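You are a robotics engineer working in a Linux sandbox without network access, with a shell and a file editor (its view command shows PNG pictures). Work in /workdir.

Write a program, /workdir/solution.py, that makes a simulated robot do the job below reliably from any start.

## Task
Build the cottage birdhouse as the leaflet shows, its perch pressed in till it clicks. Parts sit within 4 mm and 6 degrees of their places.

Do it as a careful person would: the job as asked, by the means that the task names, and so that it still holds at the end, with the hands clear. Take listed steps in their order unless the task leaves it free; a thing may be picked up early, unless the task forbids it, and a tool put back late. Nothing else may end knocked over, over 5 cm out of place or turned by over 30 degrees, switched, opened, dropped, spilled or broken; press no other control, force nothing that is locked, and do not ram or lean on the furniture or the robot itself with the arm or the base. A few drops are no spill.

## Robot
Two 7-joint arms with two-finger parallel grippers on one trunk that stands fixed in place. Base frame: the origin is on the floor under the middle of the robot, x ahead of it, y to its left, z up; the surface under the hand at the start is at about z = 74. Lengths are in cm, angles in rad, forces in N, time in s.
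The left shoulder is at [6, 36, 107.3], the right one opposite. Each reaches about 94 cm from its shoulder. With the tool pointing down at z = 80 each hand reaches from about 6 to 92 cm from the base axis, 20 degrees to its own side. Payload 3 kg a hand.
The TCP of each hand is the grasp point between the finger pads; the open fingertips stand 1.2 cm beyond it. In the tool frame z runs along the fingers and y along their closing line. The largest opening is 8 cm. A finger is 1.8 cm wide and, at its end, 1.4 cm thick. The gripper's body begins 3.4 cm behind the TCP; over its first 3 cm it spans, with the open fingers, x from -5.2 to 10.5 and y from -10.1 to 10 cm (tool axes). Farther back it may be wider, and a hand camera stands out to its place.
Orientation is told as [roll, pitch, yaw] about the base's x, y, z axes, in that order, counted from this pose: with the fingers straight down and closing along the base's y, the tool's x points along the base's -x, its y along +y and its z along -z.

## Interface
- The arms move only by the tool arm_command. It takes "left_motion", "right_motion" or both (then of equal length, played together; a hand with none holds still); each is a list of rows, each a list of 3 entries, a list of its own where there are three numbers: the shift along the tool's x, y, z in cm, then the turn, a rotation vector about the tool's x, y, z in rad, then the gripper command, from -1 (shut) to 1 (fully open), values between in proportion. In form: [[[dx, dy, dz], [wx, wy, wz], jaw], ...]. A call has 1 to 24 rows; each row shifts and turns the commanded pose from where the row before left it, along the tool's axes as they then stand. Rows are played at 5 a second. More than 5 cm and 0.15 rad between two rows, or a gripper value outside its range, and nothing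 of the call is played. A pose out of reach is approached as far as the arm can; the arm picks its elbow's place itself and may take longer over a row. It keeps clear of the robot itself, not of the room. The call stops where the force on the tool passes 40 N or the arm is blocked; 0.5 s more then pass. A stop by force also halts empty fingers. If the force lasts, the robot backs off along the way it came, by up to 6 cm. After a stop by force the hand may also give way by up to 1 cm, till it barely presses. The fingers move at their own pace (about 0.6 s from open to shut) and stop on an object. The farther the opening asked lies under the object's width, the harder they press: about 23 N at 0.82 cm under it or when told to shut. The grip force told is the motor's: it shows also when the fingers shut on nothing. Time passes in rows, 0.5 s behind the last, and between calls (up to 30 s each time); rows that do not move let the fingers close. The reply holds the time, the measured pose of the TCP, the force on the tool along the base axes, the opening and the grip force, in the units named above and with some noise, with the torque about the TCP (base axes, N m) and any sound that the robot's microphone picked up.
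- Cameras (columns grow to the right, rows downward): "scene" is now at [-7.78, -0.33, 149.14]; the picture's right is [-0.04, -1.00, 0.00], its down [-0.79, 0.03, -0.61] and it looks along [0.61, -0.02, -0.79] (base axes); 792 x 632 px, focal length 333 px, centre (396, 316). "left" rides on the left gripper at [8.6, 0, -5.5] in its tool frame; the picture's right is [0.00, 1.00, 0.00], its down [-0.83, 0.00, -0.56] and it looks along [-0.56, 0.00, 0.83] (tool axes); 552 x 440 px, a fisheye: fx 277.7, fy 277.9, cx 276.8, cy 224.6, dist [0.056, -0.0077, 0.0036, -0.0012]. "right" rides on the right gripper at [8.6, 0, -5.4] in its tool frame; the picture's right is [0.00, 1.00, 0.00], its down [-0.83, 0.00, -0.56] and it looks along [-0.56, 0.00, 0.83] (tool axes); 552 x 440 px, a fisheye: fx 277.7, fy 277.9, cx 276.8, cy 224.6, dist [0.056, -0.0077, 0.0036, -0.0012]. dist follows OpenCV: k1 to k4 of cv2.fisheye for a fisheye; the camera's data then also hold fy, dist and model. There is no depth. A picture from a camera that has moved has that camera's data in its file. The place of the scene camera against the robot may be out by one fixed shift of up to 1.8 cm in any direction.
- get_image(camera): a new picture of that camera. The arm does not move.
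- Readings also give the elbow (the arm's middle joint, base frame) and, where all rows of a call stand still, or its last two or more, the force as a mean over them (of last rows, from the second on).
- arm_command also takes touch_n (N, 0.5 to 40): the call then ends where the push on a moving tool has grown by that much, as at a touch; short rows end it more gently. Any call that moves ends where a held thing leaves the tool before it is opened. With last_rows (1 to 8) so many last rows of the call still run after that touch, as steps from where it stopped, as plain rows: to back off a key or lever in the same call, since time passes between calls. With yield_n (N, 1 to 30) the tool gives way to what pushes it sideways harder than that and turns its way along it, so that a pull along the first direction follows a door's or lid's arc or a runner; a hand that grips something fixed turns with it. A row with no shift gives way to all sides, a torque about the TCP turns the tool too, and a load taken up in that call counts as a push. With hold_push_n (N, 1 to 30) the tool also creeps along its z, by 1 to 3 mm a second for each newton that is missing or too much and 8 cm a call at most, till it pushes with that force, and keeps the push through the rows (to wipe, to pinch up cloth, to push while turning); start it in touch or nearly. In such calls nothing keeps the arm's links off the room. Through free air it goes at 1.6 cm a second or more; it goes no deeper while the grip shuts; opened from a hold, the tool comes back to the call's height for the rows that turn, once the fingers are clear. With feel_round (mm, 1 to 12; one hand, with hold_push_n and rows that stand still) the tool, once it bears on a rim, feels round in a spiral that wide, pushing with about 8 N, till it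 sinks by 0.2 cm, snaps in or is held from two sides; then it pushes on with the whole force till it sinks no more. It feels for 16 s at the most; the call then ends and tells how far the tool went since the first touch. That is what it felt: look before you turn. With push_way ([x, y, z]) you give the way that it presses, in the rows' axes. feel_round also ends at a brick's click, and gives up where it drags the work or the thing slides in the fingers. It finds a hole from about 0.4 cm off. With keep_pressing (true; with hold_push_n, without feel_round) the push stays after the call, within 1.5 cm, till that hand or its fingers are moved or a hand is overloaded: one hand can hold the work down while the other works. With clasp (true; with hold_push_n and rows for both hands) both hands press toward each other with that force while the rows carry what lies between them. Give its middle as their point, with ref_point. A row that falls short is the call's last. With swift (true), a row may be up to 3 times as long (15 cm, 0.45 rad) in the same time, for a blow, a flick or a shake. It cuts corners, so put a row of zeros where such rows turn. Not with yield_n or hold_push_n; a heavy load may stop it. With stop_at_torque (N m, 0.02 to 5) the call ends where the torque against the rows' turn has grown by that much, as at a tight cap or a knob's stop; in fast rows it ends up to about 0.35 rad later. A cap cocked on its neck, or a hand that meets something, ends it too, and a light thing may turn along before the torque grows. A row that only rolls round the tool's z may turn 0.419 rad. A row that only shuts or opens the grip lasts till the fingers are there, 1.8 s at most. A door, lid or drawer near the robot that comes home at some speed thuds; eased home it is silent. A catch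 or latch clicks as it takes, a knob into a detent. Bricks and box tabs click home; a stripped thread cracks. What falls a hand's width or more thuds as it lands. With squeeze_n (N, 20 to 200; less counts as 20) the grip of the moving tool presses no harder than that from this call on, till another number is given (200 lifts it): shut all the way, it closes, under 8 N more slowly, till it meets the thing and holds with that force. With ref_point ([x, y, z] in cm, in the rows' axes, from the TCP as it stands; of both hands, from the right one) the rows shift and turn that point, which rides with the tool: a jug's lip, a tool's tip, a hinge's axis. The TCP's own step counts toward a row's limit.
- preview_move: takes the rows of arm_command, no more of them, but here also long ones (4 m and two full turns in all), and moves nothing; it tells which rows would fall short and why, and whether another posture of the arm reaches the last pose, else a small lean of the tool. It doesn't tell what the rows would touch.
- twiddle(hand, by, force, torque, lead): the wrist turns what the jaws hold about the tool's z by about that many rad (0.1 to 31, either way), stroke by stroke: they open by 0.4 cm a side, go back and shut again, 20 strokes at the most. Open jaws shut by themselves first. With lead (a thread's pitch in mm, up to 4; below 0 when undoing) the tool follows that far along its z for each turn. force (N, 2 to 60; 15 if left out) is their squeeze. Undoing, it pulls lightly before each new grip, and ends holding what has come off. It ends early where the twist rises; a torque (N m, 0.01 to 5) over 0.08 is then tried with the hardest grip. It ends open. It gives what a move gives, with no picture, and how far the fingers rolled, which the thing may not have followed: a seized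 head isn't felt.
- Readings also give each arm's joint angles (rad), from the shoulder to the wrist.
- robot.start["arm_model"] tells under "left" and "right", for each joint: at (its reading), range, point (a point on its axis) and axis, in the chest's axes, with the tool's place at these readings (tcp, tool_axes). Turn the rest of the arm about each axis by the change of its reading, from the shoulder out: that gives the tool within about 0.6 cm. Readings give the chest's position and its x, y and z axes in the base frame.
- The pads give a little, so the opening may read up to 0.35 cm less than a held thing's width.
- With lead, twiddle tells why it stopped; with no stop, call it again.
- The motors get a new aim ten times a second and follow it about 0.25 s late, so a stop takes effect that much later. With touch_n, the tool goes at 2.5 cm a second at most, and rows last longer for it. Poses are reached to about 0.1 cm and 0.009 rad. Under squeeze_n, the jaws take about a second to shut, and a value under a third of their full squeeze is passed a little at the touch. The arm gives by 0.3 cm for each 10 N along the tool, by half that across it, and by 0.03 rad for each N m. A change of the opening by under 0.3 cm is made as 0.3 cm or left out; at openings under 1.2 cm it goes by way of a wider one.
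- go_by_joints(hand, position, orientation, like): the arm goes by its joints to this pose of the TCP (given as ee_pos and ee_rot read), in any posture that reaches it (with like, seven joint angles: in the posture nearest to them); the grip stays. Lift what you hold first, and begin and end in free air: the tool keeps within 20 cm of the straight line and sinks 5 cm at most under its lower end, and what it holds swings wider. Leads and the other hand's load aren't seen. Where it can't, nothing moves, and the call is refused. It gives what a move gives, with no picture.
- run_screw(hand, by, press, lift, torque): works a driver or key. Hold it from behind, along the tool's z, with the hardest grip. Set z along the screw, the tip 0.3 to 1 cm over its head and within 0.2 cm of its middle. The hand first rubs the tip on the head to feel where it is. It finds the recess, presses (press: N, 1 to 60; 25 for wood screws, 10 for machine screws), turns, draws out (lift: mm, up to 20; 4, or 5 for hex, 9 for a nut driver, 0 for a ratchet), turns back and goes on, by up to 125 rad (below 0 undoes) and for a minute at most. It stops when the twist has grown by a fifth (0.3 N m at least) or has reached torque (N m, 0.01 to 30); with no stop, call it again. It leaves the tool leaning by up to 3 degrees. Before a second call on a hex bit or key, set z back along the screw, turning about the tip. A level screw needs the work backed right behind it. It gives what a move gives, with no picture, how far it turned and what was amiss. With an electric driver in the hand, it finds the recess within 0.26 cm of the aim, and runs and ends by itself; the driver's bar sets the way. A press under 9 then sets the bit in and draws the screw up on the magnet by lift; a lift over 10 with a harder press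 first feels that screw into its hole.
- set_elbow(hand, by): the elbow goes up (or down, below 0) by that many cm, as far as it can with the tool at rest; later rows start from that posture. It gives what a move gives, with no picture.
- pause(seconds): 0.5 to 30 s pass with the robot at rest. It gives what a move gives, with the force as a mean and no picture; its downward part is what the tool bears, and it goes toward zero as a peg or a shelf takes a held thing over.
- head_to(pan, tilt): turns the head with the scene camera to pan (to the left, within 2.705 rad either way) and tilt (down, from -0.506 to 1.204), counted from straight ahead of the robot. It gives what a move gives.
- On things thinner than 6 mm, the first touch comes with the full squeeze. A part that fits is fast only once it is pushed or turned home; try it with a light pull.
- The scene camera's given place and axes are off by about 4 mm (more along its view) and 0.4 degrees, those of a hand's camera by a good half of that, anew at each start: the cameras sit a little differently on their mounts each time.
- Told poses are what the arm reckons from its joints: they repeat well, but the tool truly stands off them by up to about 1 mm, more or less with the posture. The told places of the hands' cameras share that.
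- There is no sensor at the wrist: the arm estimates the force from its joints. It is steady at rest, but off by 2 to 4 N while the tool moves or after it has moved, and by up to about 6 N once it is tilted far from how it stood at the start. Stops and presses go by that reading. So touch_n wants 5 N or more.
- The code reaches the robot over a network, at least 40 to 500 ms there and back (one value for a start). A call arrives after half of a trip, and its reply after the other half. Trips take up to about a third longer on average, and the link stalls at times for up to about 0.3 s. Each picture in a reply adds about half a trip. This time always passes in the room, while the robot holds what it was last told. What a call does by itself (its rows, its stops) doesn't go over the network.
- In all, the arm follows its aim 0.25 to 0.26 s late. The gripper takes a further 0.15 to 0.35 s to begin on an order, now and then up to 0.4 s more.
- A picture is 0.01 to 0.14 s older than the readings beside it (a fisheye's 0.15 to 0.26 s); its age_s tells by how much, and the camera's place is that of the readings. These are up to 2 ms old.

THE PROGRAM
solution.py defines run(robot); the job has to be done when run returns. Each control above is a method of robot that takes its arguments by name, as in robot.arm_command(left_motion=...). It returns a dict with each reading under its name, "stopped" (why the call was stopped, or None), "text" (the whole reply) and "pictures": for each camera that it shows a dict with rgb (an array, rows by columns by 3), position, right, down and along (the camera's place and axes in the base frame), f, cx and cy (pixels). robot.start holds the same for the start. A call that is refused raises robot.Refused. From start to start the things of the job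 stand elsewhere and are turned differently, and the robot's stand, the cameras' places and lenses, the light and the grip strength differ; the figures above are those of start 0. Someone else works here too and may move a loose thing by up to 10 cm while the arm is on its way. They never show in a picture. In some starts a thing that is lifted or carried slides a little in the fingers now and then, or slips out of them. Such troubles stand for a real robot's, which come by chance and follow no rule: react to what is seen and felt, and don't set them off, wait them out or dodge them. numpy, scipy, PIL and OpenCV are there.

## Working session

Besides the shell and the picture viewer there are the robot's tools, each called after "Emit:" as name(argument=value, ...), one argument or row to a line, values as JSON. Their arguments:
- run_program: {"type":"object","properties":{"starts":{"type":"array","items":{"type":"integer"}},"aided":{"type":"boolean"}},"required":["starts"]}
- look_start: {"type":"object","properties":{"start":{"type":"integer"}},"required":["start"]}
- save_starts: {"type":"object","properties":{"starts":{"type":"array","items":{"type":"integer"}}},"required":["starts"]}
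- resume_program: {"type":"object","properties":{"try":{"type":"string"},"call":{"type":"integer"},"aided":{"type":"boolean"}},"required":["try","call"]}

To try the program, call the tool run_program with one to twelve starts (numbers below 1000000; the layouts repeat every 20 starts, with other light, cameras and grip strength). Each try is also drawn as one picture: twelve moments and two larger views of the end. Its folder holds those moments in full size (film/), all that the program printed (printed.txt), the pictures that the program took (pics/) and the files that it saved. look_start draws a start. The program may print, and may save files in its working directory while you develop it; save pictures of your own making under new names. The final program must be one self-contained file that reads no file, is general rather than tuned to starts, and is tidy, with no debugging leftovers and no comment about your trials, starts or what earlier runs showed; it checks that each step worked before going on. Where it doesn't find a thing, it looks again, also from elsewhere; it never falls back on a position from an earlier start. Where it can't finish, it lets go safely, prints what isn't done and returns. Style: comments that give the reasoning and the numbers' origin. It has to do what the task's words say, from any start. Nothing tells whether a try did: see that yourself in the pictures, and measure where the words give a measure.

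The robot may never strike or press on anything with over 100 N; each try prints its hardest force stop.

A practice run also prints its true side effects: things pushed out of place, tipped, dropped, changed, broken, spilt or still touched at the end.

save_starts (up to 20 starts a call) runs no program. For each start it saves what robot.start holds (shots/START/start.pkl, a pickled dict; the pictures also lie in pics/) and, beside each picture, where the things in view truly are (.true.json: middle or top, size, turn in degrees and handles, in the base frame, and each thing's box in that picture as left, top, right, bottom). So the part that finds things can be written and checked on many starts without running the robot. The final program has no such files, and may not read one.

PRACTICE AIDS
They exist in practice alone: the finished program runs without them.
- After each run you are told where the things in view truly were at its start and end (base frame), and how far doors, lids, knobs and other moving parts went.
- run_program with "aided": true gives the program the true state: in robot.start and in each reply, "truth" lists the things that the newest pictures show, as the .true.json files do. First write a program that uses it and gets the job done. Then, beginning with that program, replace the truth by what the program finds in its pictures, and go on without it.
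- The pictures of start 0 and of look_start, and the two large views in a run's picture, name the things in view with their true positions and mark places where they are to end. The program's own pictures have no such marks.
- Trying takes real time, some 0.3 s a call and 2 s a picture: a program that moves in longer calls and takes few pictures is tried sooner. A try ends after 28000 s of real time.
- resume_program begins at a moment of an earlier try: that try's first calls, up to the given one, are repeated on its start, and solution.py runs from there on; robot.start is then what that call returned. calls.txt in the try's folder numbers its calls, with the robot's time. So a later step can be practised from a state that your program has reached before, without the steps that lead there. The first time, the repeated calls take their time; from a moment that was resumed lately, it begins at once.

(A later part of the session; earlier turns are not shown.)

```bash
cd /workdir && ls && wc -l src/*.py && cat build.sh
```

```text
__pycache__
build.sh
dev
pics
runs
shots
solution.py
src
start0
view
   320 src/10_geom.py
   189 src/20_kit.py
   162 src/30_vision.py
   181 src/40_find.py
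   264 src/50_arm.py
   347 src/60_bench.py
   244 src/70_hands.py
   364 src/80_job.py
  2071 total
#!/bin/bash
# build.sh            -> clean solution.py;  build.sh FILE... -> solution.py with dev hook and extra files
cd /workdir; if [ $# -eq 0 ]; then cat src/*.py | grep -v '#dbg' > solution.py; else cat src/*.py dev/hook.py "$@" > solution.py; fi
python3 -m py_compile solution.py && echo built; date
```

```bash
cd /workdir && cat src/50_arm.py src/60_bench.py
```

```text
# ----------------------------------------------------------------------------------------------------------- arms

CAMERA = shift(8.565, 0, -5.445) @ turn(Y, -34.23 * DEG) @ turn(Z, 90 * DEG)   # a hand's camera, in the tool's frame


def heading(T):
    """The yaw of a tool pose in the sense of tool_at, read from its closing line."""
    return np.arctan2(-T[0, 1], T[1, 1])


class Chain:
    """An arm's joints. For each small step the robot changes them as little as it can, so its posture can be foreseen."""

    # Balls that cover wrist and forearm: how far out along the sixth axis, how far back along the fifth, and radius.
    BALLS = np.array([(0, 0, 5.8), (8, 0, 5.5), (7.5, 9, 4.5), (5, 17, 5), (0, 22, 6.5), (0, 30, 6.5), (0, 38, 7)])

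    def __init__(self, model, chest, sign):
        self.at, self.range, self.sign = np.array(model['at']), np.array(model['range']), sign
        points, axes = carry(chest, model['point']), unit(np.array(model['axis'])) @ chest[:3, :3].T
        self.shoulder = points[0]
        self.lines = np.stack([np.column_stack([points, np.ones(7)]), np.column_stack([axes, np.zeros(7)])], axis=-1)
        self.twists = np.zeros((7, 4, 4))
        self.twists[:, :3, :3], self.twists[:, :3, 3] = np.cross(np.eye(3), axes[:, None]), np.cross(points, axes)
        self.tool = chest @ frame(model['tcp'], model['tool_axes'])

    def forward(self, q):
        """The tool's pose, a point on each joint's axis, and that axis."""
        angle = (q - self.at)[:, None, None]
        turns = np.eye(4) + np.sin(angle) * self.twists + (1 - np.cos(angle)) * self.twists @ self.twists
        frames = np.array(list(itertools.accumulate(turns, np.matmul)))
        lines = frames @ self.lines
        return frames[-1] @ self.tool, lines[:, :3, 0], lines[:, :3, 1]

    def balls(self, q):
        _, points, axes = self.forward(q)
        return points[4] + self.sign * self.BALLS[:, :2] @ [-axes[5], axes[4]]   # one arm mirrors the other

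    def slack(self, q):
        """How far the joints are from their stops. With the elbow under 0.65 rad the arm is within 3 mm of stretched."""
        return min((q - self.range[:, 0]).min(), (self.range[:, 1] - q).min(), q[3] - 0.65)

    def strain(self, q):
        """Near a stop, or with the wrist stretched straight, the arm follows its aim less well. This is a price for it."""
        return 12 * max(0.3 - self.slack(q), 0.4 - abs(q[5]), 0)

    def follow(self, q, poses):
        """The joint angles at each of the poses, which lie close together, or None if the arm can't go through them."""
        track = []
        for T in poses:
            for _ in range(10):              # Newton's steps; near a singular posture it takes several short ones
                U, points, axes = self.forward(q)
                J = np.hstack([np.cross(axes, U[:3, 3] - points) / 100, axes])
                R = T[:3, :3] @ U[:3, :3].T
                error = np.concatenate([(T - U)[:3, 3] / 100, (R - R.T)[[2, 0, 1], [1, 2, 0]] / 2])
                change = J @ np.linalg.solve(J.T @ J + 1e-6 * np.eye(6), error)
                size = np.abs(change).max()
                q = q + change / max(size / 0.2, 1)
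                if size < 0.05:
                    break
            if size >= 0.05 or self.slack(q) < -0.15:
                return None
            track.append(q)
        return track


def blend(A, B, share, winding=0):
    """The pose at that share of the way from A to B. The heading changes for itself, so that a level thing stays
    level; it goes the short way round, or with `winding` the long one."""
    a, b = heading(A), heading(B)
    swing = wrap(b - a)
    first = turn(Z, -a) @ A
    T = turn(Z, a + share * (swing - winding * np.copysign(2 * np.pi, swing))) @ first
    T = T @ turn(rotvec(inv(first) @ turn(Z, -b) @ B), share)
    T[:3, 3] = A[:3, 3] + share * (B[:3, 3] - A[:3, 3])
    return T


def extent(A, B):
    """The length of the way from A to B, and how far it turns at the most."""
    a, b = heading(A), heading(B)
    return apart(A, B)[0], abs(wrap(b - a)) + apart(turn(Z, -a) @ A, turn(Z, -b) @ B)[1]


def stations(path, length=5.0, angle=0.25):
    """Poses along a path, after its first one, that much apart at the most."""
    counts = [1 + int(max(np.divide(extent(A, B), (length, angle)))) for A, B in zip(path, path[1:])]
    return [blend(A, B, k / n) for A, B, n in zip(path, path[1:], counts) for k in range(1, n + 1)]


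# A way from one pose to another: its corners, (pose, joint angles) all along the part where it crosses over things, the
# joint angles at its end, and the strain on the joints.
Arch = collections.namedtuple('Arch', 'path crossing joints strain')


class Arm:
    """One arm with its hand. `aim` mirrors the commanded pose, from which the robot counts each row."""

    def __init__(self, robot, side):
        self.robot, self.side, self.reply = robot, side, robot.start
        self.sign = 1 if side == 'left' else -1
        self.aim, self.jaw = self.pose, 1.0
        self.mount = np.eye(4)               # correction of the camera's told place, found on the base
        self.load, self.width = None, 0.0    # the thing that it holds, and the opening that this leaves
        self.calibrated, self.settled = False, True
        self.clicks = 0                      # how often a click was heard while it moved or waited
        chest = frame(robot.start['chest position'], robot.start['chest axes'])
        self.chain, self.postures = Chain(robot.start['arm_model'][side], chest, self.sign), {}
        # It waits off to its side, where its camera overlooks half the table and the scene camera sees past it.
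        self.lookout = tool_at((47, 46 * self.sign, 110), -15 * DEG * self.sign, 22 * DEG)
        # The postures in which it may set out from there: the elbow straight up, or swung in or out by 30 to 50 degrees.
        seeds = [np.array([1.3 * side, -swing, -1.2 * side, 2.1, -0.6 * side * swing, 1.6, 0.6 * side * swing])
                 for side, swing in ((0, 0), (-1, 0.45), (1, 0.5), (-1, 0.75), (1, 0.8))]
        self.homes = [self.chain.follow(q, stations([self.chain.forward(q)[0], self.lookout]))[-1] for q in seeds]

    def note(self, reply):
        self.reply = reply
        self.clicks += any(line.startswith('heard') and ('snap' in line or 'click' in line)
                           for line in reply['text'].split('\n'))

    def reading(self, name):
        return np.array(self.reply[f'{self.side}_{name}'], float)

    @property
    def pose(self):
        T = shift(*self.reading('ee_pos'))
        T[:3, :3] = Rotation.from_euler('xyz', self.reading('ee_rot')).as_matrix() @ DOWN[:3, :3]
        return T

    @property
    def opening(self):
        return round(float(self.reading('grip_width')), 1)

    @property
    def joints(self):
        return self.reading('joint angles')

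    def lifted(self, T, height):
        """T, raised to `height` as far as the arm reaches. By its model, the wrist's middle lies 20.7 behind the TCP
        and 8.8 aside, and gets 72 from the shoulder."""
        for rise in np.arange(height - T[2, 3], 0, -1.0):
            wrist = carry(raised(T, rise), (0, 0, -20.7)) - self.chain.shoulder
            if np.linalg.norm(wrist - 8.8 * unit(wrist - T[:3, 2] * (wrist @ T[:3, 2]))) < 71:
                return raised(T, rise)
        return T

    def arch(self, q, start, goal, height):
        """The way up from `start`, across at `height` and down to `goal`, or None. It turns the short way round,
        unless the last joint gets near its stop and the long way is better."""
        A, B, best = self.lifted(start, height), self.lifted(goal, height), None
        for winding in (0, 1):
            if winding and (best and best.strain < 1.2 or abs(wrap(heading(B) - heading(A))) < 60 * DEG):
                break
            M = self.lifted(blend(A, B, 0.5, winding), height)
            path = [A, B] if max(apart(M, blend(A, B, 0.5))) < 0.5 else [A, M, B]
            up, across, down = stations([start, A]), stations(path), stations([B, goal])
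            track = self.chain.follow(q, up + across + down)
            if track:
                strain = max(12 * (0.3 - min(map(self.chain.slack, track[len(up):]))), self.chain.strain(track[-1]))
                if best is None or strain < best.strain - 0.6:
                    best = Arch(path, list(zip(across, track[len(up):])), track[-1], strain)
        return best

    def posture(self, T, home=0):
        """The joint angles in which the arm would come down to T from its lookout, or None if it would be cramped."""
        key = T.round(2).tobytes(), home
        if key not in self.postures:
            arch = self.arch(self.homes[home], self.lookout, T, T[2, 3] + 8)
            self.postures[key] = arch.joints if arch and arch.strain < 3 else None
        return self.postures[key]

    def rows(self, poses):
        """One row for each pose, and the commanded pose after them."""
        rows, aim = [], self.aim
        for T in poses:
            d = inv(aim) @ T
            d = np.r_[d[:3, 3].round(2), rotvec(d).round(4)]       # the robot takes shifts in steps of 0.01 cm
            rows.append([d[:3].tolist(), d[3:].tolist(), self.jaw])
            aim = aim @ step(d)
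        return {f'{self.side}_motion': rows}, aim

    def go_home(self, home):
        """Goes by its joints to the lookout, and into one of its postures there."""
        angles = Rotation.from_matrix(self.lookout[:3, :3] @ DOWN[:3, :3]).as_euler('xyz')
        self.reply = self.robot.go_by_joints(hand=self.side, position=self.lookout[:3, 3].tolist(),
                                             orientation=angles.tolist(), like=self.homes[home].tolist())
        self.aim, self.settled = self.pose if self.reply['stopped'] else self.lookout, False

    def play(self, poses, **options):
        """Sends one row for each pose. Returns why the call was stopped, or None."""
        rows, aim = self.rows(poses)
        self.note(self.robot.arm_command(**rows, **options))
        self.aim, self.settled = self.pose if self.reply['stopped'] else aim, False
        if self.load and ('left the tool' in (self.reply['stopped'] or '') or self.opening < self.width - 0.45):
            thing, self.load = self.load, None
            thing.put(thing.pose)
            raise Lost(thing, 'has slipped out of the fingers')
        return self.reply['stopped']

    def glide(self, T, speed, **options):
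        """Goes straight to T at `speed` cm a row at most, easing in and out. Returns why it was stopped, or None."""
        start, (distance, angle) = self.aim, extent(self.aim, T)
        rows = max(distance / speed, angle / (0.032 * max(speed, 1)))
        calls = max(1, int(np.ceil(rows / 19)))
        n = int(np.ceil(rows / calls))
        pace = np.array([0.3, 0.7] + [1.0] * (n - 2) + [0.6, 0.3, 0.1] if n >= 2 else [0.5, 0.5])
        for call in range(calls):
            stopped = self.play([blend(start, T, s) for s in (call + np.cumsum(pace) / pace.sum()) / calls], **options)
            if stopped:
                return stopped
        return None

    def go(self, T, speed=4.0, slack=0.5, **options):
        """A move that has to arrive within `slack`."""
        for _ in range(2):
            stopped = self.glide(T, speed, **options) if max(apart(self.aim, T)) > 0.005 else None
            distance, angle = apart(self.pose, T)
            if distance > 0.5 or angle > 0.05:
                self.aim = self.pose
            if stopped or distance < slack and angle < slack / 10:
                break
        if stopped or distance > slack or angle > slack / 10:
            raise Trouble(f'the {self.side} hand fell {distance:.1f} cm and {angle:.2f} rad short: {stopped}')

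    def settle(self, T):
        """A fine move. The arm leaves out turns under 0.009 rad, so the last row is made a larger one."""
        self.go(T @ turn(Z, 0.035), 1.0, touch_n=10)
        self.play([T, T])

    def feel(self, way, length, speed, force):
        """Moves along `way` till it has gone `length` or meets `force`. Returns how much is left of that length."""
        goal = self.pose[:3, 3] + length * way
        self.glide(shift(*(length * way)) @ self.aim, speed, touch_n=force)
        return (goal - self.pose[:3, 3]) @ way

    def feel_round(self, way, force):
        """Lets the robot push along `way` and feel for a hole in a spiral, 4 mm wide."""
        self.play([self.aim] * 3, hold_push_n=force, feel_round=4, push_way=(way @ self.aim[:3, :3]).round(3).tolist())
        self.aim = self.pose

    def set_jaws(self, opening):
        """Sets the opening, in cm, for the rows to come; 0 shuts the jaws with their full force."""
        self.jaw = float(np.clip(opening / 4 - 1, -1, 1))

    def grip(self, opening):
        self.set_jaws(opening)
        self.play([self.aim] * 4)            # the jaws take up to 0.75 s to begin and 0.6 s to travel

    def look(self):
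        if not self.settled:                 # the picture is up to 0.26 s old, so the arm has to have rested that long
            self.note(self.robot.pause(seconds=0.5))
            self.settled = True
        view = View(self.robot.get_image(camera=self.side)['pictures'][self.side])
        # The camera's axes are told more finely than the tool's, but its place may be 2 mm off the arm's reckoning.
        view.arm, view.tool = self, view.pose @ inv(CAMERA)
        view.tool[:3, 3] = self.pose[:3, 3]
        view.pose = view.tool @ CAMERA @ self.mount
        view.screens = [(fingers(self.opening), view.tool), (PALM, view.tool)]
        return view

    def eye_on(self, point, distance, yaw, lean):
        """The tool pose from which the camera has `point` in the middle of its picture."""
        T = tool_at((0, 0, 0), yaw, lean)
        return shift(*(point - carry(T @ CAMERA, (0, 0, distance)))) @ T


# ----------------------------------------------------------------------------------------- knowing where things are

# How far a thing may be from where it is thought to be: a shift and a turn along the axes of what carries it.
LYING = (0.3, 0.3, 0.03, 0.002, 0.002, 0.03)           # on the table, it can only slide and turn
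HELD = (0.05, 0.03, 0.03, 0.008, 0.005, 0.008)         # between the pads, it sits much as it was gripped,
SLID = (0.08, 0.03, 0.15, 0.008, 0.005, 0.008)         # unless it has slid along them
TURNED = (0.3, 0.03, 0.3, 0.008, 0.04, 0.008)          # or has turned about their closing line
PITCHED = (0.15, 0.15, 0.15, 0.06, 0.02, 0.06)         # or, if it is round, about another axis
SEATED = (0.05, 0.05, 0.03, 0.003, 0.003, 0.04)         # in its seat, it has only the joint's play
RACKED = (0.06, 0.04, 0.02, 0.025, 0.005, 0.008)       # the racks' slots let a part lean
TUMBLED = (0.4, 0.4, 0.4, 0.1, 0.1, 0.1)               # after a fall, it may lean any way
KNOWN = (1e-4,) * 6


class Bench:
    """The two arms, and what is known of the things on the table."""
< truncated lines 283-376 >
...ns[len(jaws):] + [(other.shape, pose(other, still, view)) for other in self.things if other is not thing
                                   and np.linalg.norm(other.middle - eye) - other.shape.radius < far]

        pairs = list(itertools.product(things, views))
        x, support = align([(view, thing.shape, screens(thing, view)) for thing, view in pairs],
                           lambda x: [inv(view.pose) @ pose(thing, x, view) for thing, view in pairs],
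                           np.concatenate(list(spreads.values())), reaches)
        support = np.sort(support.reshape(len(things), -1))[:, -2:].mean(axis=1)
        len(things) > 1 and dbg('fit', getattr(views[0], 'n', ''), *[f'| {t.name} {s:.2f} ' + ' '.join('%.2f' % v for v in x[6 * k:6 * k + 3]) + ' r ' + ' '.join('%d' % (1e3 * v) for v in x[6 * k + 3:6 * k + 6]) for k, (t, s) in enumerate(zip(things, support)) if spreads[t] is not KNOWN and (k < 2 or len(things) < 5 or s < .6)])  #dbg
        return {thing: (support[k], local(thing, x)) for k, thing in enumerate(things)}

    def searches(self, views, known, anywhere=False):
        """The views, ready for a search by colours that leaves out what the `known` things hide."""
        for view in views:
            view.search = view.search or Search(view, self.table)
            view.search.reopen([(thing.shape, thing.pose) for thing in known], anywhere)
        return [view.search for view in views]

    def lookalikes(self, thing):
        """The other things whose colours could pass for this one's."""
        def tints(shape):
            return {'wood' if colour in ('cork', 'rack') else colour for colour, _ in shape.patches[:2 - bool(shape.stock)]}
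        return [other for other in self.things
                if other is not thing and (other.shape is LEAFLET or tints(other.shape) & tints(thing.shape))]

    def identify(self, thing, views):
        """Seeks a thing however it lies. Returns the support of its edges, the agreement of its colours, and its pose."""
        searches, fits = self.searches(views, self.lookalikes(thing)), [(0, 0, 0, None)]
        before = thing.local, thing.holder
        # It may as well have dropped back to where it came from, or to where it was going.
        for guess in find_fallen(thing.shape, searches) + [T for T in (thing.origin, thing.goal) if T is not None]:
            for T in [np.eye(4)] + thing.shape.mistakes:
                thing.put(guess @ T)
                pose = levelled(thing.shape, self.measure(views, {thing: TUMBLED}, (8, 5, 3, 2))[thing][1])
                thing.put(pose)
                support, pose = self.measure(views, {thing: LYING}, (3, 2))[thing]
                colours = agreement(thing.shape, searches, pose, np.eye(4))
                fits.append((support + colours + 0.1 * (not leans(thing.shape, pose)), support, colours, pose))
        thing.local, thing.holder = before
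        _DBG['fits'] = fits  #dbg
        return max(fits, key=lambda fit: fit[0])[1:]

    def locate(self, view, thing, bar=0.6):
        """Measures a thing together with what it stands in, or what stands in it: first as one, then each part for
        itself. Returns those of them that the picture shows; the thing's edges and colours have to reach `bar` for that."""
        whole = thing.holder or thing
        riders, before = self.riders(whole), whole.local
        turns = [np.eye(4)] + whole.shape.mistakes * (whole is not self.base)   # of the base, too little is seen for that
        starts = [levelled(whole.shape, before @ T) for T in turns]
        if whole is not self.base or not riders:                   # a silhouette leads from farther off than the edges do
            middle = shift(*carry(starts[0], whole.shape.middle))
            _, place, rest = climb(whole.shape, self.searches([view], self.lookalikes(whole), True), middle,
                                   inv(middle) @ starts[0], (0, 1, 5))
            if apart(place, middle)[0] < 2.6:                      # at half a rack's pitch, one part may pass for the next
                starts += [levelled(whole.shape, place @ rest @ T) for T in turns]

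        def colours():
            return agreement(thing.shape, self.searches([view], self.lookalikes(thing), True), thing.pose, np.eye(4))

        for rider in riders:
            rider.local = rider.seat
        tries = []
        for whole.local in starts:
            fits = self.measure([view], {whole: LYING, **dict.fromkeys(riders, KNOWN)}, (12, 8, 5, 3, 2))
            whole.local = fits[whole][1]
            tries.append((np.mean([support for support, _ in fits.values()]) + colours(), fits))
        fits = max(tries, key=lambda t: t[0])[1]
        whole.local = fits[whole][1]
        if riders:
            play = SEATED if whole is self.base else RACKED
            fits = self.measure([view], {whole: LYING, **dict.fromkeys(riders, play)}, (10, 6, 3, 2, 2))
            whole.local = fits[whole][1]
        if whole.shape.stock and thing is not whole:               # its top may lean farther than one fit reaches
            for lean in (0.03, -0.03):
                thing.local = thing.seat @ turn(X, lean)
                fits[thing] = max(fits[thing], self.measure([view], {thing: RACKED})[thing], key=lambda fit: fit[0])
        thing.local = fits[thing][1]
        # A part that is there shows at least 0.7 of its edges; its empty seat may show 0.4 of them, but not its colour.
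        shown = {other: fits[other][0] > 0.5 for other in fits}
        shown[thing] = fits[thing][0] + min(0.4 * colours(), 0.3) > bar
        dbg('locate', getattr(view, 'n', ''), thing.name, round(fits[thing][0], 2), round(colours(), 2), np.round([t[0] for t in tries], 2), shown[thing])  #dbg
        for rider in riders:
            rider.local = fits[rider][1] if shown[rider] else rider.seat
        if not any(shown.values()):
            whole.local = before
        return [other for other in fits if shown[other]]

    def relocate(self, arm, thing):
        """Measures a thing; if it isn't where it was, it is sought. Tells whether it was found at the first look.
        A fit that has caught on the wrong edges reaches up to 0.8, so a thing that isn't plain to see is sought once."""
        whole = thing.holder or thing
        doubtful = whole is not self.base or not self.riders(whole)
        seen = self.locate(arm.look(), thing, 0.88 if doubtful and not whole.sought else 0.6)
        if thing not in seen:
            self.seek(thing if seen and (whole.sought or not doubtful) else whole)
        else:
            whole.sought = False
        return thing in seen

    def circle(self, arm, point, stations):
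        """Views of a point from those of the stations, given as (yaw, lean, distance), that the hand can get to."""
        views = []
        for yaw, lean, distance in stations:
            for extra in (0, 5, 10):
                T = arm.eye_on(point, distance + extra, -arm.sign * yaw * DEG, lean * DEG)
                if arm.posture(T) is not None and min(self.room(arm, T), self.arm_room(arm, arm.posture(T))) > 2.5:
                    self.travel(arm, T)
                    views.append(arm.look())
                    break
        return views

    def close_views(self, thing):
        """Views of where a thing is thought to be, from far enough to clear it however it stands."""
        views, point = [], np.r_[thing.middle[:2], TABLE + 2]
        for arm in sorted(self.arms, key=lambda arm: -arm.sign * (point[1] - 5)):
            if len(views) < 2 and not arm.load:
                self.park(self.partner(arm))
                if not arm.calibrated and thing is not self.base:
                    self.calibrate(arm)
                views += self.circle(arm, point, ((0, 25, 30), (-55, 0, 30), (55, 0, 30), (130, 10, 30)))
        return views

    def seek(self, thing):
        """Finds a thing that has fallen or been moved: round where it was last, or else anywhere on the table."""
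        thing.put(flat(*thing.pose[:2, 3], 0, yaw_of(thing.pose)) @ thing.shape.rests[0])
        thing.lost = True
        for views in itertools.chain([self.close_views(thing)], self.lookouts()):
            for again in (True, False):
                support, colours, pose = self.identify(thing, views) if views else (0, 0, None)
                dbg('seek', thing.name, [getattr(v, 'n', '') for v in views], round(support, 2), round(colours, 2), None if pose is None else (carry(pose, thing.shape.middle).round(1), pose[2, :3].round(2), levelled(thing.shape, pose) is not pose))  #dbg
                if colours < 0.3:
                    break
                thing.put(pose)
                if support > 0.5 and sum(np.linalg.norm(view.pose[:3, 3] - thing.middle) < 42 for view in views) > 1:
                    thing.lost, thing.sought = False, True
                    return
                views = self.close_views(thing) if again else []
        raise Lost(thing, 'is not to be found')

    def calibrate(self, arm):
        """Finds the true place of a hand's camera from views of the base that it takes from all sides. If the base is
        out of its reach as yet, the told place has to do for the time being."""
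        views = self.circle(arm, self.base.pose[:3, 3].copy(), (
            (0, 10, 36), (0, 25, 22), (60, 15, 22), (120, 15, 22), (170, 0, 28), (-60, 15, 22), (-90, -10, 28), (0, 0, 23)))
        if len(views) > 2:
            if not self.locate(views[0], self.base):
                raise Lost(self.base)
            pose = levelled(BASE, self.base.pose)
            others = [(thing.shape, thing.pose) for thing in self.things if thing is not self.base]
            x, support = align([(view, BASE, view.screens + others) for view in views],
                               lambda x: [inv(view.pose @ step(x[6:])) @ pose @ step(x[:6]) for view in views],
                               (0.5, 0.5, 0.1, 0.002, 0.002, 0.03) + (0.3,) * 3 + (0.006,) * 3, (12, 8, 5, 3, 2, 2))
            dbg('calib', arm.side, x.round(3), support.round(2))  #dbg
            if np.median(support) < 0.6:
                raise Lost(self.base, f'does not agree with the views of the {arm.side} camera')
            self.base.local, arm.mount, arm.calibrated = pose @ step(x[:6]), arm.mount @ step(x[6:]), True
        self.park(arm)

    # ----------------------------------------------------------------------------------------------- moving about

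    def obstacles(self, arm, spared=()):
        return [(t.shape, t.pose) for t in self.things if t not in spared and arm not in (t.holder, t.carrier)] + [
            (HAND, self.partner(arm).aim)]

    def headroom(self, points):
        """How far points are from the table's top and from the porch's wall, which is 18 to 20 cm to its right."""
        return np.minimum(points[:, 2] - TABLE, points[:, 1] - (-70 if self.table is None else self.table[0, 1] - 16))

    def room(self, arm, tool, opening=None, spared=(), limit=3.0):
        """The least gap between the hand at `tool`, with what it holds, and all but the `spared` things."""
        bodies = [(HAND, tool), (fingers(arm.opening if opening is None else opening), tool)]
        if arm.load:
            bodies += [(t.shape, tool @ inv(arm.pose) @ t.pose) for t in [arm.load] + self.riders(arm.load)]
        return min(self.headroom(carry(tool, HAND.corners)).min(),
                   *(gap(*body, *other, limit) for other in self.obstacles(arm, spared) for body in bodies))

    def arm_room(self, arm, joints, limit=3.0):
        """The same for wrist and forearm at these joint angles."""
        balls, radii, other = arm.chain.balls(joints), Chain.BALLS[:, 2], self.partner(arm)
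        gaps = [(cdist(carry(pose, shape.skin), balls) - radii).min() for shape, pose in self.obstacles(arm)
                if (cdist([carry(pose, shape.middle)], balls) - radii).min() < shape.radius + limit]
        return min(limit, (self.headroom(balls) - radii).min(), *gaps,
                   (cdist(other.chain.balls(other.joints), balls) - radii - radii[:, None]).min())

    def way(self, arm, joints, start, goal, opening=None):
        """The lowest arch that clears everything by 2 cm, or a higher one if that spares the joints; else None."""
        best = None
        # Between a high and a low pose the way slopes, down to 8 cm over the low one. The arm reaches farther there.
        low, high = sorted([start[2, 3], goal[2, 3]])
        for height in np.arange(min(high, low + 8), 124, 2.0):
            arch = arm.arch(joints, start, goal, height)
            if arch and (best is None or arch.strain < best.strain - 0.6) and self.room(arm, arch.path[0], opening) > 2 \
                    and all(self.room(arm, T, opening) > 2 and self.arm_room(arm, q) > 1.5 for T, q in arch.crossing):
                best = arch
                if best.strain < 2:
                    break
        return best

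    def follow(self, arm, arch, goal, opening=None):
        arm.go(arch.path[0], slack=1.5)
        if opening is not None:
            arm.set_jaws(opening)
        for T in arch.path[1:]:
            arm.go(T, slack=1.5)
        arm.go(goal)
        dbg('joints', (arm.joints - arch.joints).round(2), round(arch.strain, 2)) if np.abs(arm.joints - arch.joints).max() > .25 else 0  #dbg

    def travel(self, arm, goal, opening=None):
        """Goes up, across and down to `goal`; if need be by way of the lookout, where it can change its posture."""
        arch = self.way(arm, arm.joints, arm.aim, goal, opening)
        if (arch is None or arch.strain > 3.6) and not (arm.load and arm.load is self.base):
            ways = [self.way(arm, q, arm.lookout, goal, opening) for q in arm.homes]
            strains = [way.strain if way else np.inf for way in ways]
            if min(strains) < (arch.strain - 1 if arch else np.inf):
                dbg('detour', arch and arch.strain, strains)  #dbg
                self.park(arm, int(np.argmin(strains)))
                arch = self.way(arm, arm.joints, arm.aim, goal, opening)
        if arch is None:
            raise Trouble(f'there is no clear way for the {arm.side} hand')
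        self.follow(arm, arch, goal, opening)

    def park(self, arm, home=0):
        """Takes a hand to its lookout. Turning to and fro lets the elbow wander, so that is set right there, too."""
        if max(apart(arm.aim, arm.lookout)) > 0.2:
            arch = self.way(arm, arm.joints, arm.aim, arm.lookout)
            try:
                if arch:
                    self.follow(arm, arch, arm.lookout)
            except Lost:
                raise
            except Trouble:
                arch = None
            if arch is None:                 # no straight way leads out of this posture, but one by the joints does
                arm.glide(arm.lifted(arm.aim, 112), 2.0, touch_n=10)
        if max(apart(arm.aim, arm.lookout)) > 0.2 or np.abs(arm.joints - arm.homes[home]).max() > 0.2:
            arm.go_home(home)
```

```bash
cd /workdir && sed -n 14,115p src/60_bench.py
```

```text
KNOWN = (1e-4,) * 6


class Bench:
    """The two arms, and what is known of the things on the table."""

    def __init__(self, robot):
        self.robot, self.things = robot, []
        self.left, self.right = self.arms = Arm(robot, 'left'), Arm(robot, 'right')
        self.base = self.table = None
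        self.head_shift = np.zeros(3)        # correction of the scene camera's told place

    def every(self, shape):
        return [thing for thing in self.things if thing.shape is shape]

    def partner(self, arm):
        return self.left if arm is self.right else self.right

    def riders(self, holder):
        return [thing for thing in self.things if thing.holder is holder]

    def overview(self):
        view = View(self.robot.get_image(camera='scene')['pictures']['scene'])
        view.pose = shift(*self.head_shift) @ view.pose
        view.screens = [(shape, arm.pose) for arm in self.arms for shape in (HAND, fingers(arm.opening))]
        return view

    def lookouts(self):
        """Sets of views of the table: first from the side, then with each hand farther in and out."""
        for arm in self.arms:
            self.park(arm)
        yield [self.overview(), self.left.look(), self.right.look()]
        for arm, x, y in ((self.right, 48, -12), (self.right, 66, -30), (self.left, 52, 15), (self.right, 44, -55)):
            self.travel(arm, tool_at((x, y, 107), 0, 25 * DEG))
            view = arm.look()
            self.park(arm)
            yield [view]

    def survey(self):
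        """Finds everything on the table: roughly at first, and again when the base's true place is known."""
        self.things, self.base = [], None
        self.take_stock()
        self.calibrate(self.left if self.base.middle[1] > 10 else self.right)
        self.things = [self.base]
        self.take_stock()

    def take_stock(self):
        """Finds what is not known yet. Large things go first, so that their colours can't pass for small ones."""
        missing = [shape for shape in (BASE, ROOF, WALL_RACK, POST_RACK, FENCE_RACK, LEAFLET, CAKE, FINCH, PLUG, PERCH)
                   if not self.every(shape)]
        for views in self.lookouts():
            if len(views) > 1:
                self.set_head_right(*views)
            for shape in list(missing):
                pose = find(shape, self.searches(views, self.things))
                if pose is not None:
                    missing.remove(shape)
                    thing = Thing(shape, pose)
                    self.things += [thing] + [Thing(part, T, thing) for part, T in shape.stock]
            if not set(missing) - {LEAFLET}:
                self.base = self.every(BASE)[0]
                return
        raise Trouble('not found: ' + ', '.join(shape.name for shape in missing))

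    def set_head_right(self, scene, *hands):
        """The scene camera may be 2 cm off its told place. The base, as the hands have seen it, shows by how much."""
        self.table = Search(scene).table()
        pose = self.base.pose if self.base else find(BASE, self.searches(hands, ()))
        if pose is not None:
            x, support = align([(scene, BASE, scene.screens)], lambda x: [inv(shift(*x) @ scene.pose) @ pose], [1, 1, 1],
                               (10, 8, 5, 3, 2))
            if support[0] > 0.6:
                self.head_shift, scene.pose = self.head_shift + x, shift(*x) @ scene.pose
                self.table = Search(scene).table()

    def measure(self, views, spreads, reaches=(6, 4, 2, 2)):
        """Fits things to views; `spreads` maps each to how far off it may be. What rides on a thing goes with it.
        Returns for each the share of its edges that the two best views bear out, and its new pose in its holder."""
        things = list(spreads)
        frames = [np.eye(4) if thing.holder in self.arms else
                  shift(*carry(thing.local, (0, 0, 0) if thing.holder else thing.shape.middle)) for thing in things]

        def local(thing, x):
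            if thing not in spreads:
                return thing.local
            k = things.index(thing)
            return frames[k] @ step(x[6 * k:6 * k + 6]) @ inv(frames[k]) @ thing.local

        def pose(thing, x, view):
            if thing.holder in self.arms:
                return (view.tool if thing.holder is view.arm else thing.holder.pose) @ local(thing, x)
            return local(thing, x) if thing.holder is None else pose(thing.holder, x, view) @ local(thing, x)

        def screens(thing, view):
            eye, still = view.pose[:3, 3], np.zeros(6 * len(things))
            far = np.linalg.norm(thing.middle - eye) + thing.shape.radius
            # The ends of a held part show between the pads, so these get no margin on their inner sides.
            jaws = [(fingers(round(view.arm.opening + 0.4, 1)), view.tool)] if thing.holder is view.arm and view.arm else []
            return jaws + view.screens[len(jaws):] + [(other.shape, pose(other, still, view)) for other in self.things if other is not thing
                                   and np.linalg.norm(other.middle - eye) - other.shape.radius < far]

        pairs = list(itertools.product(things, views))
```

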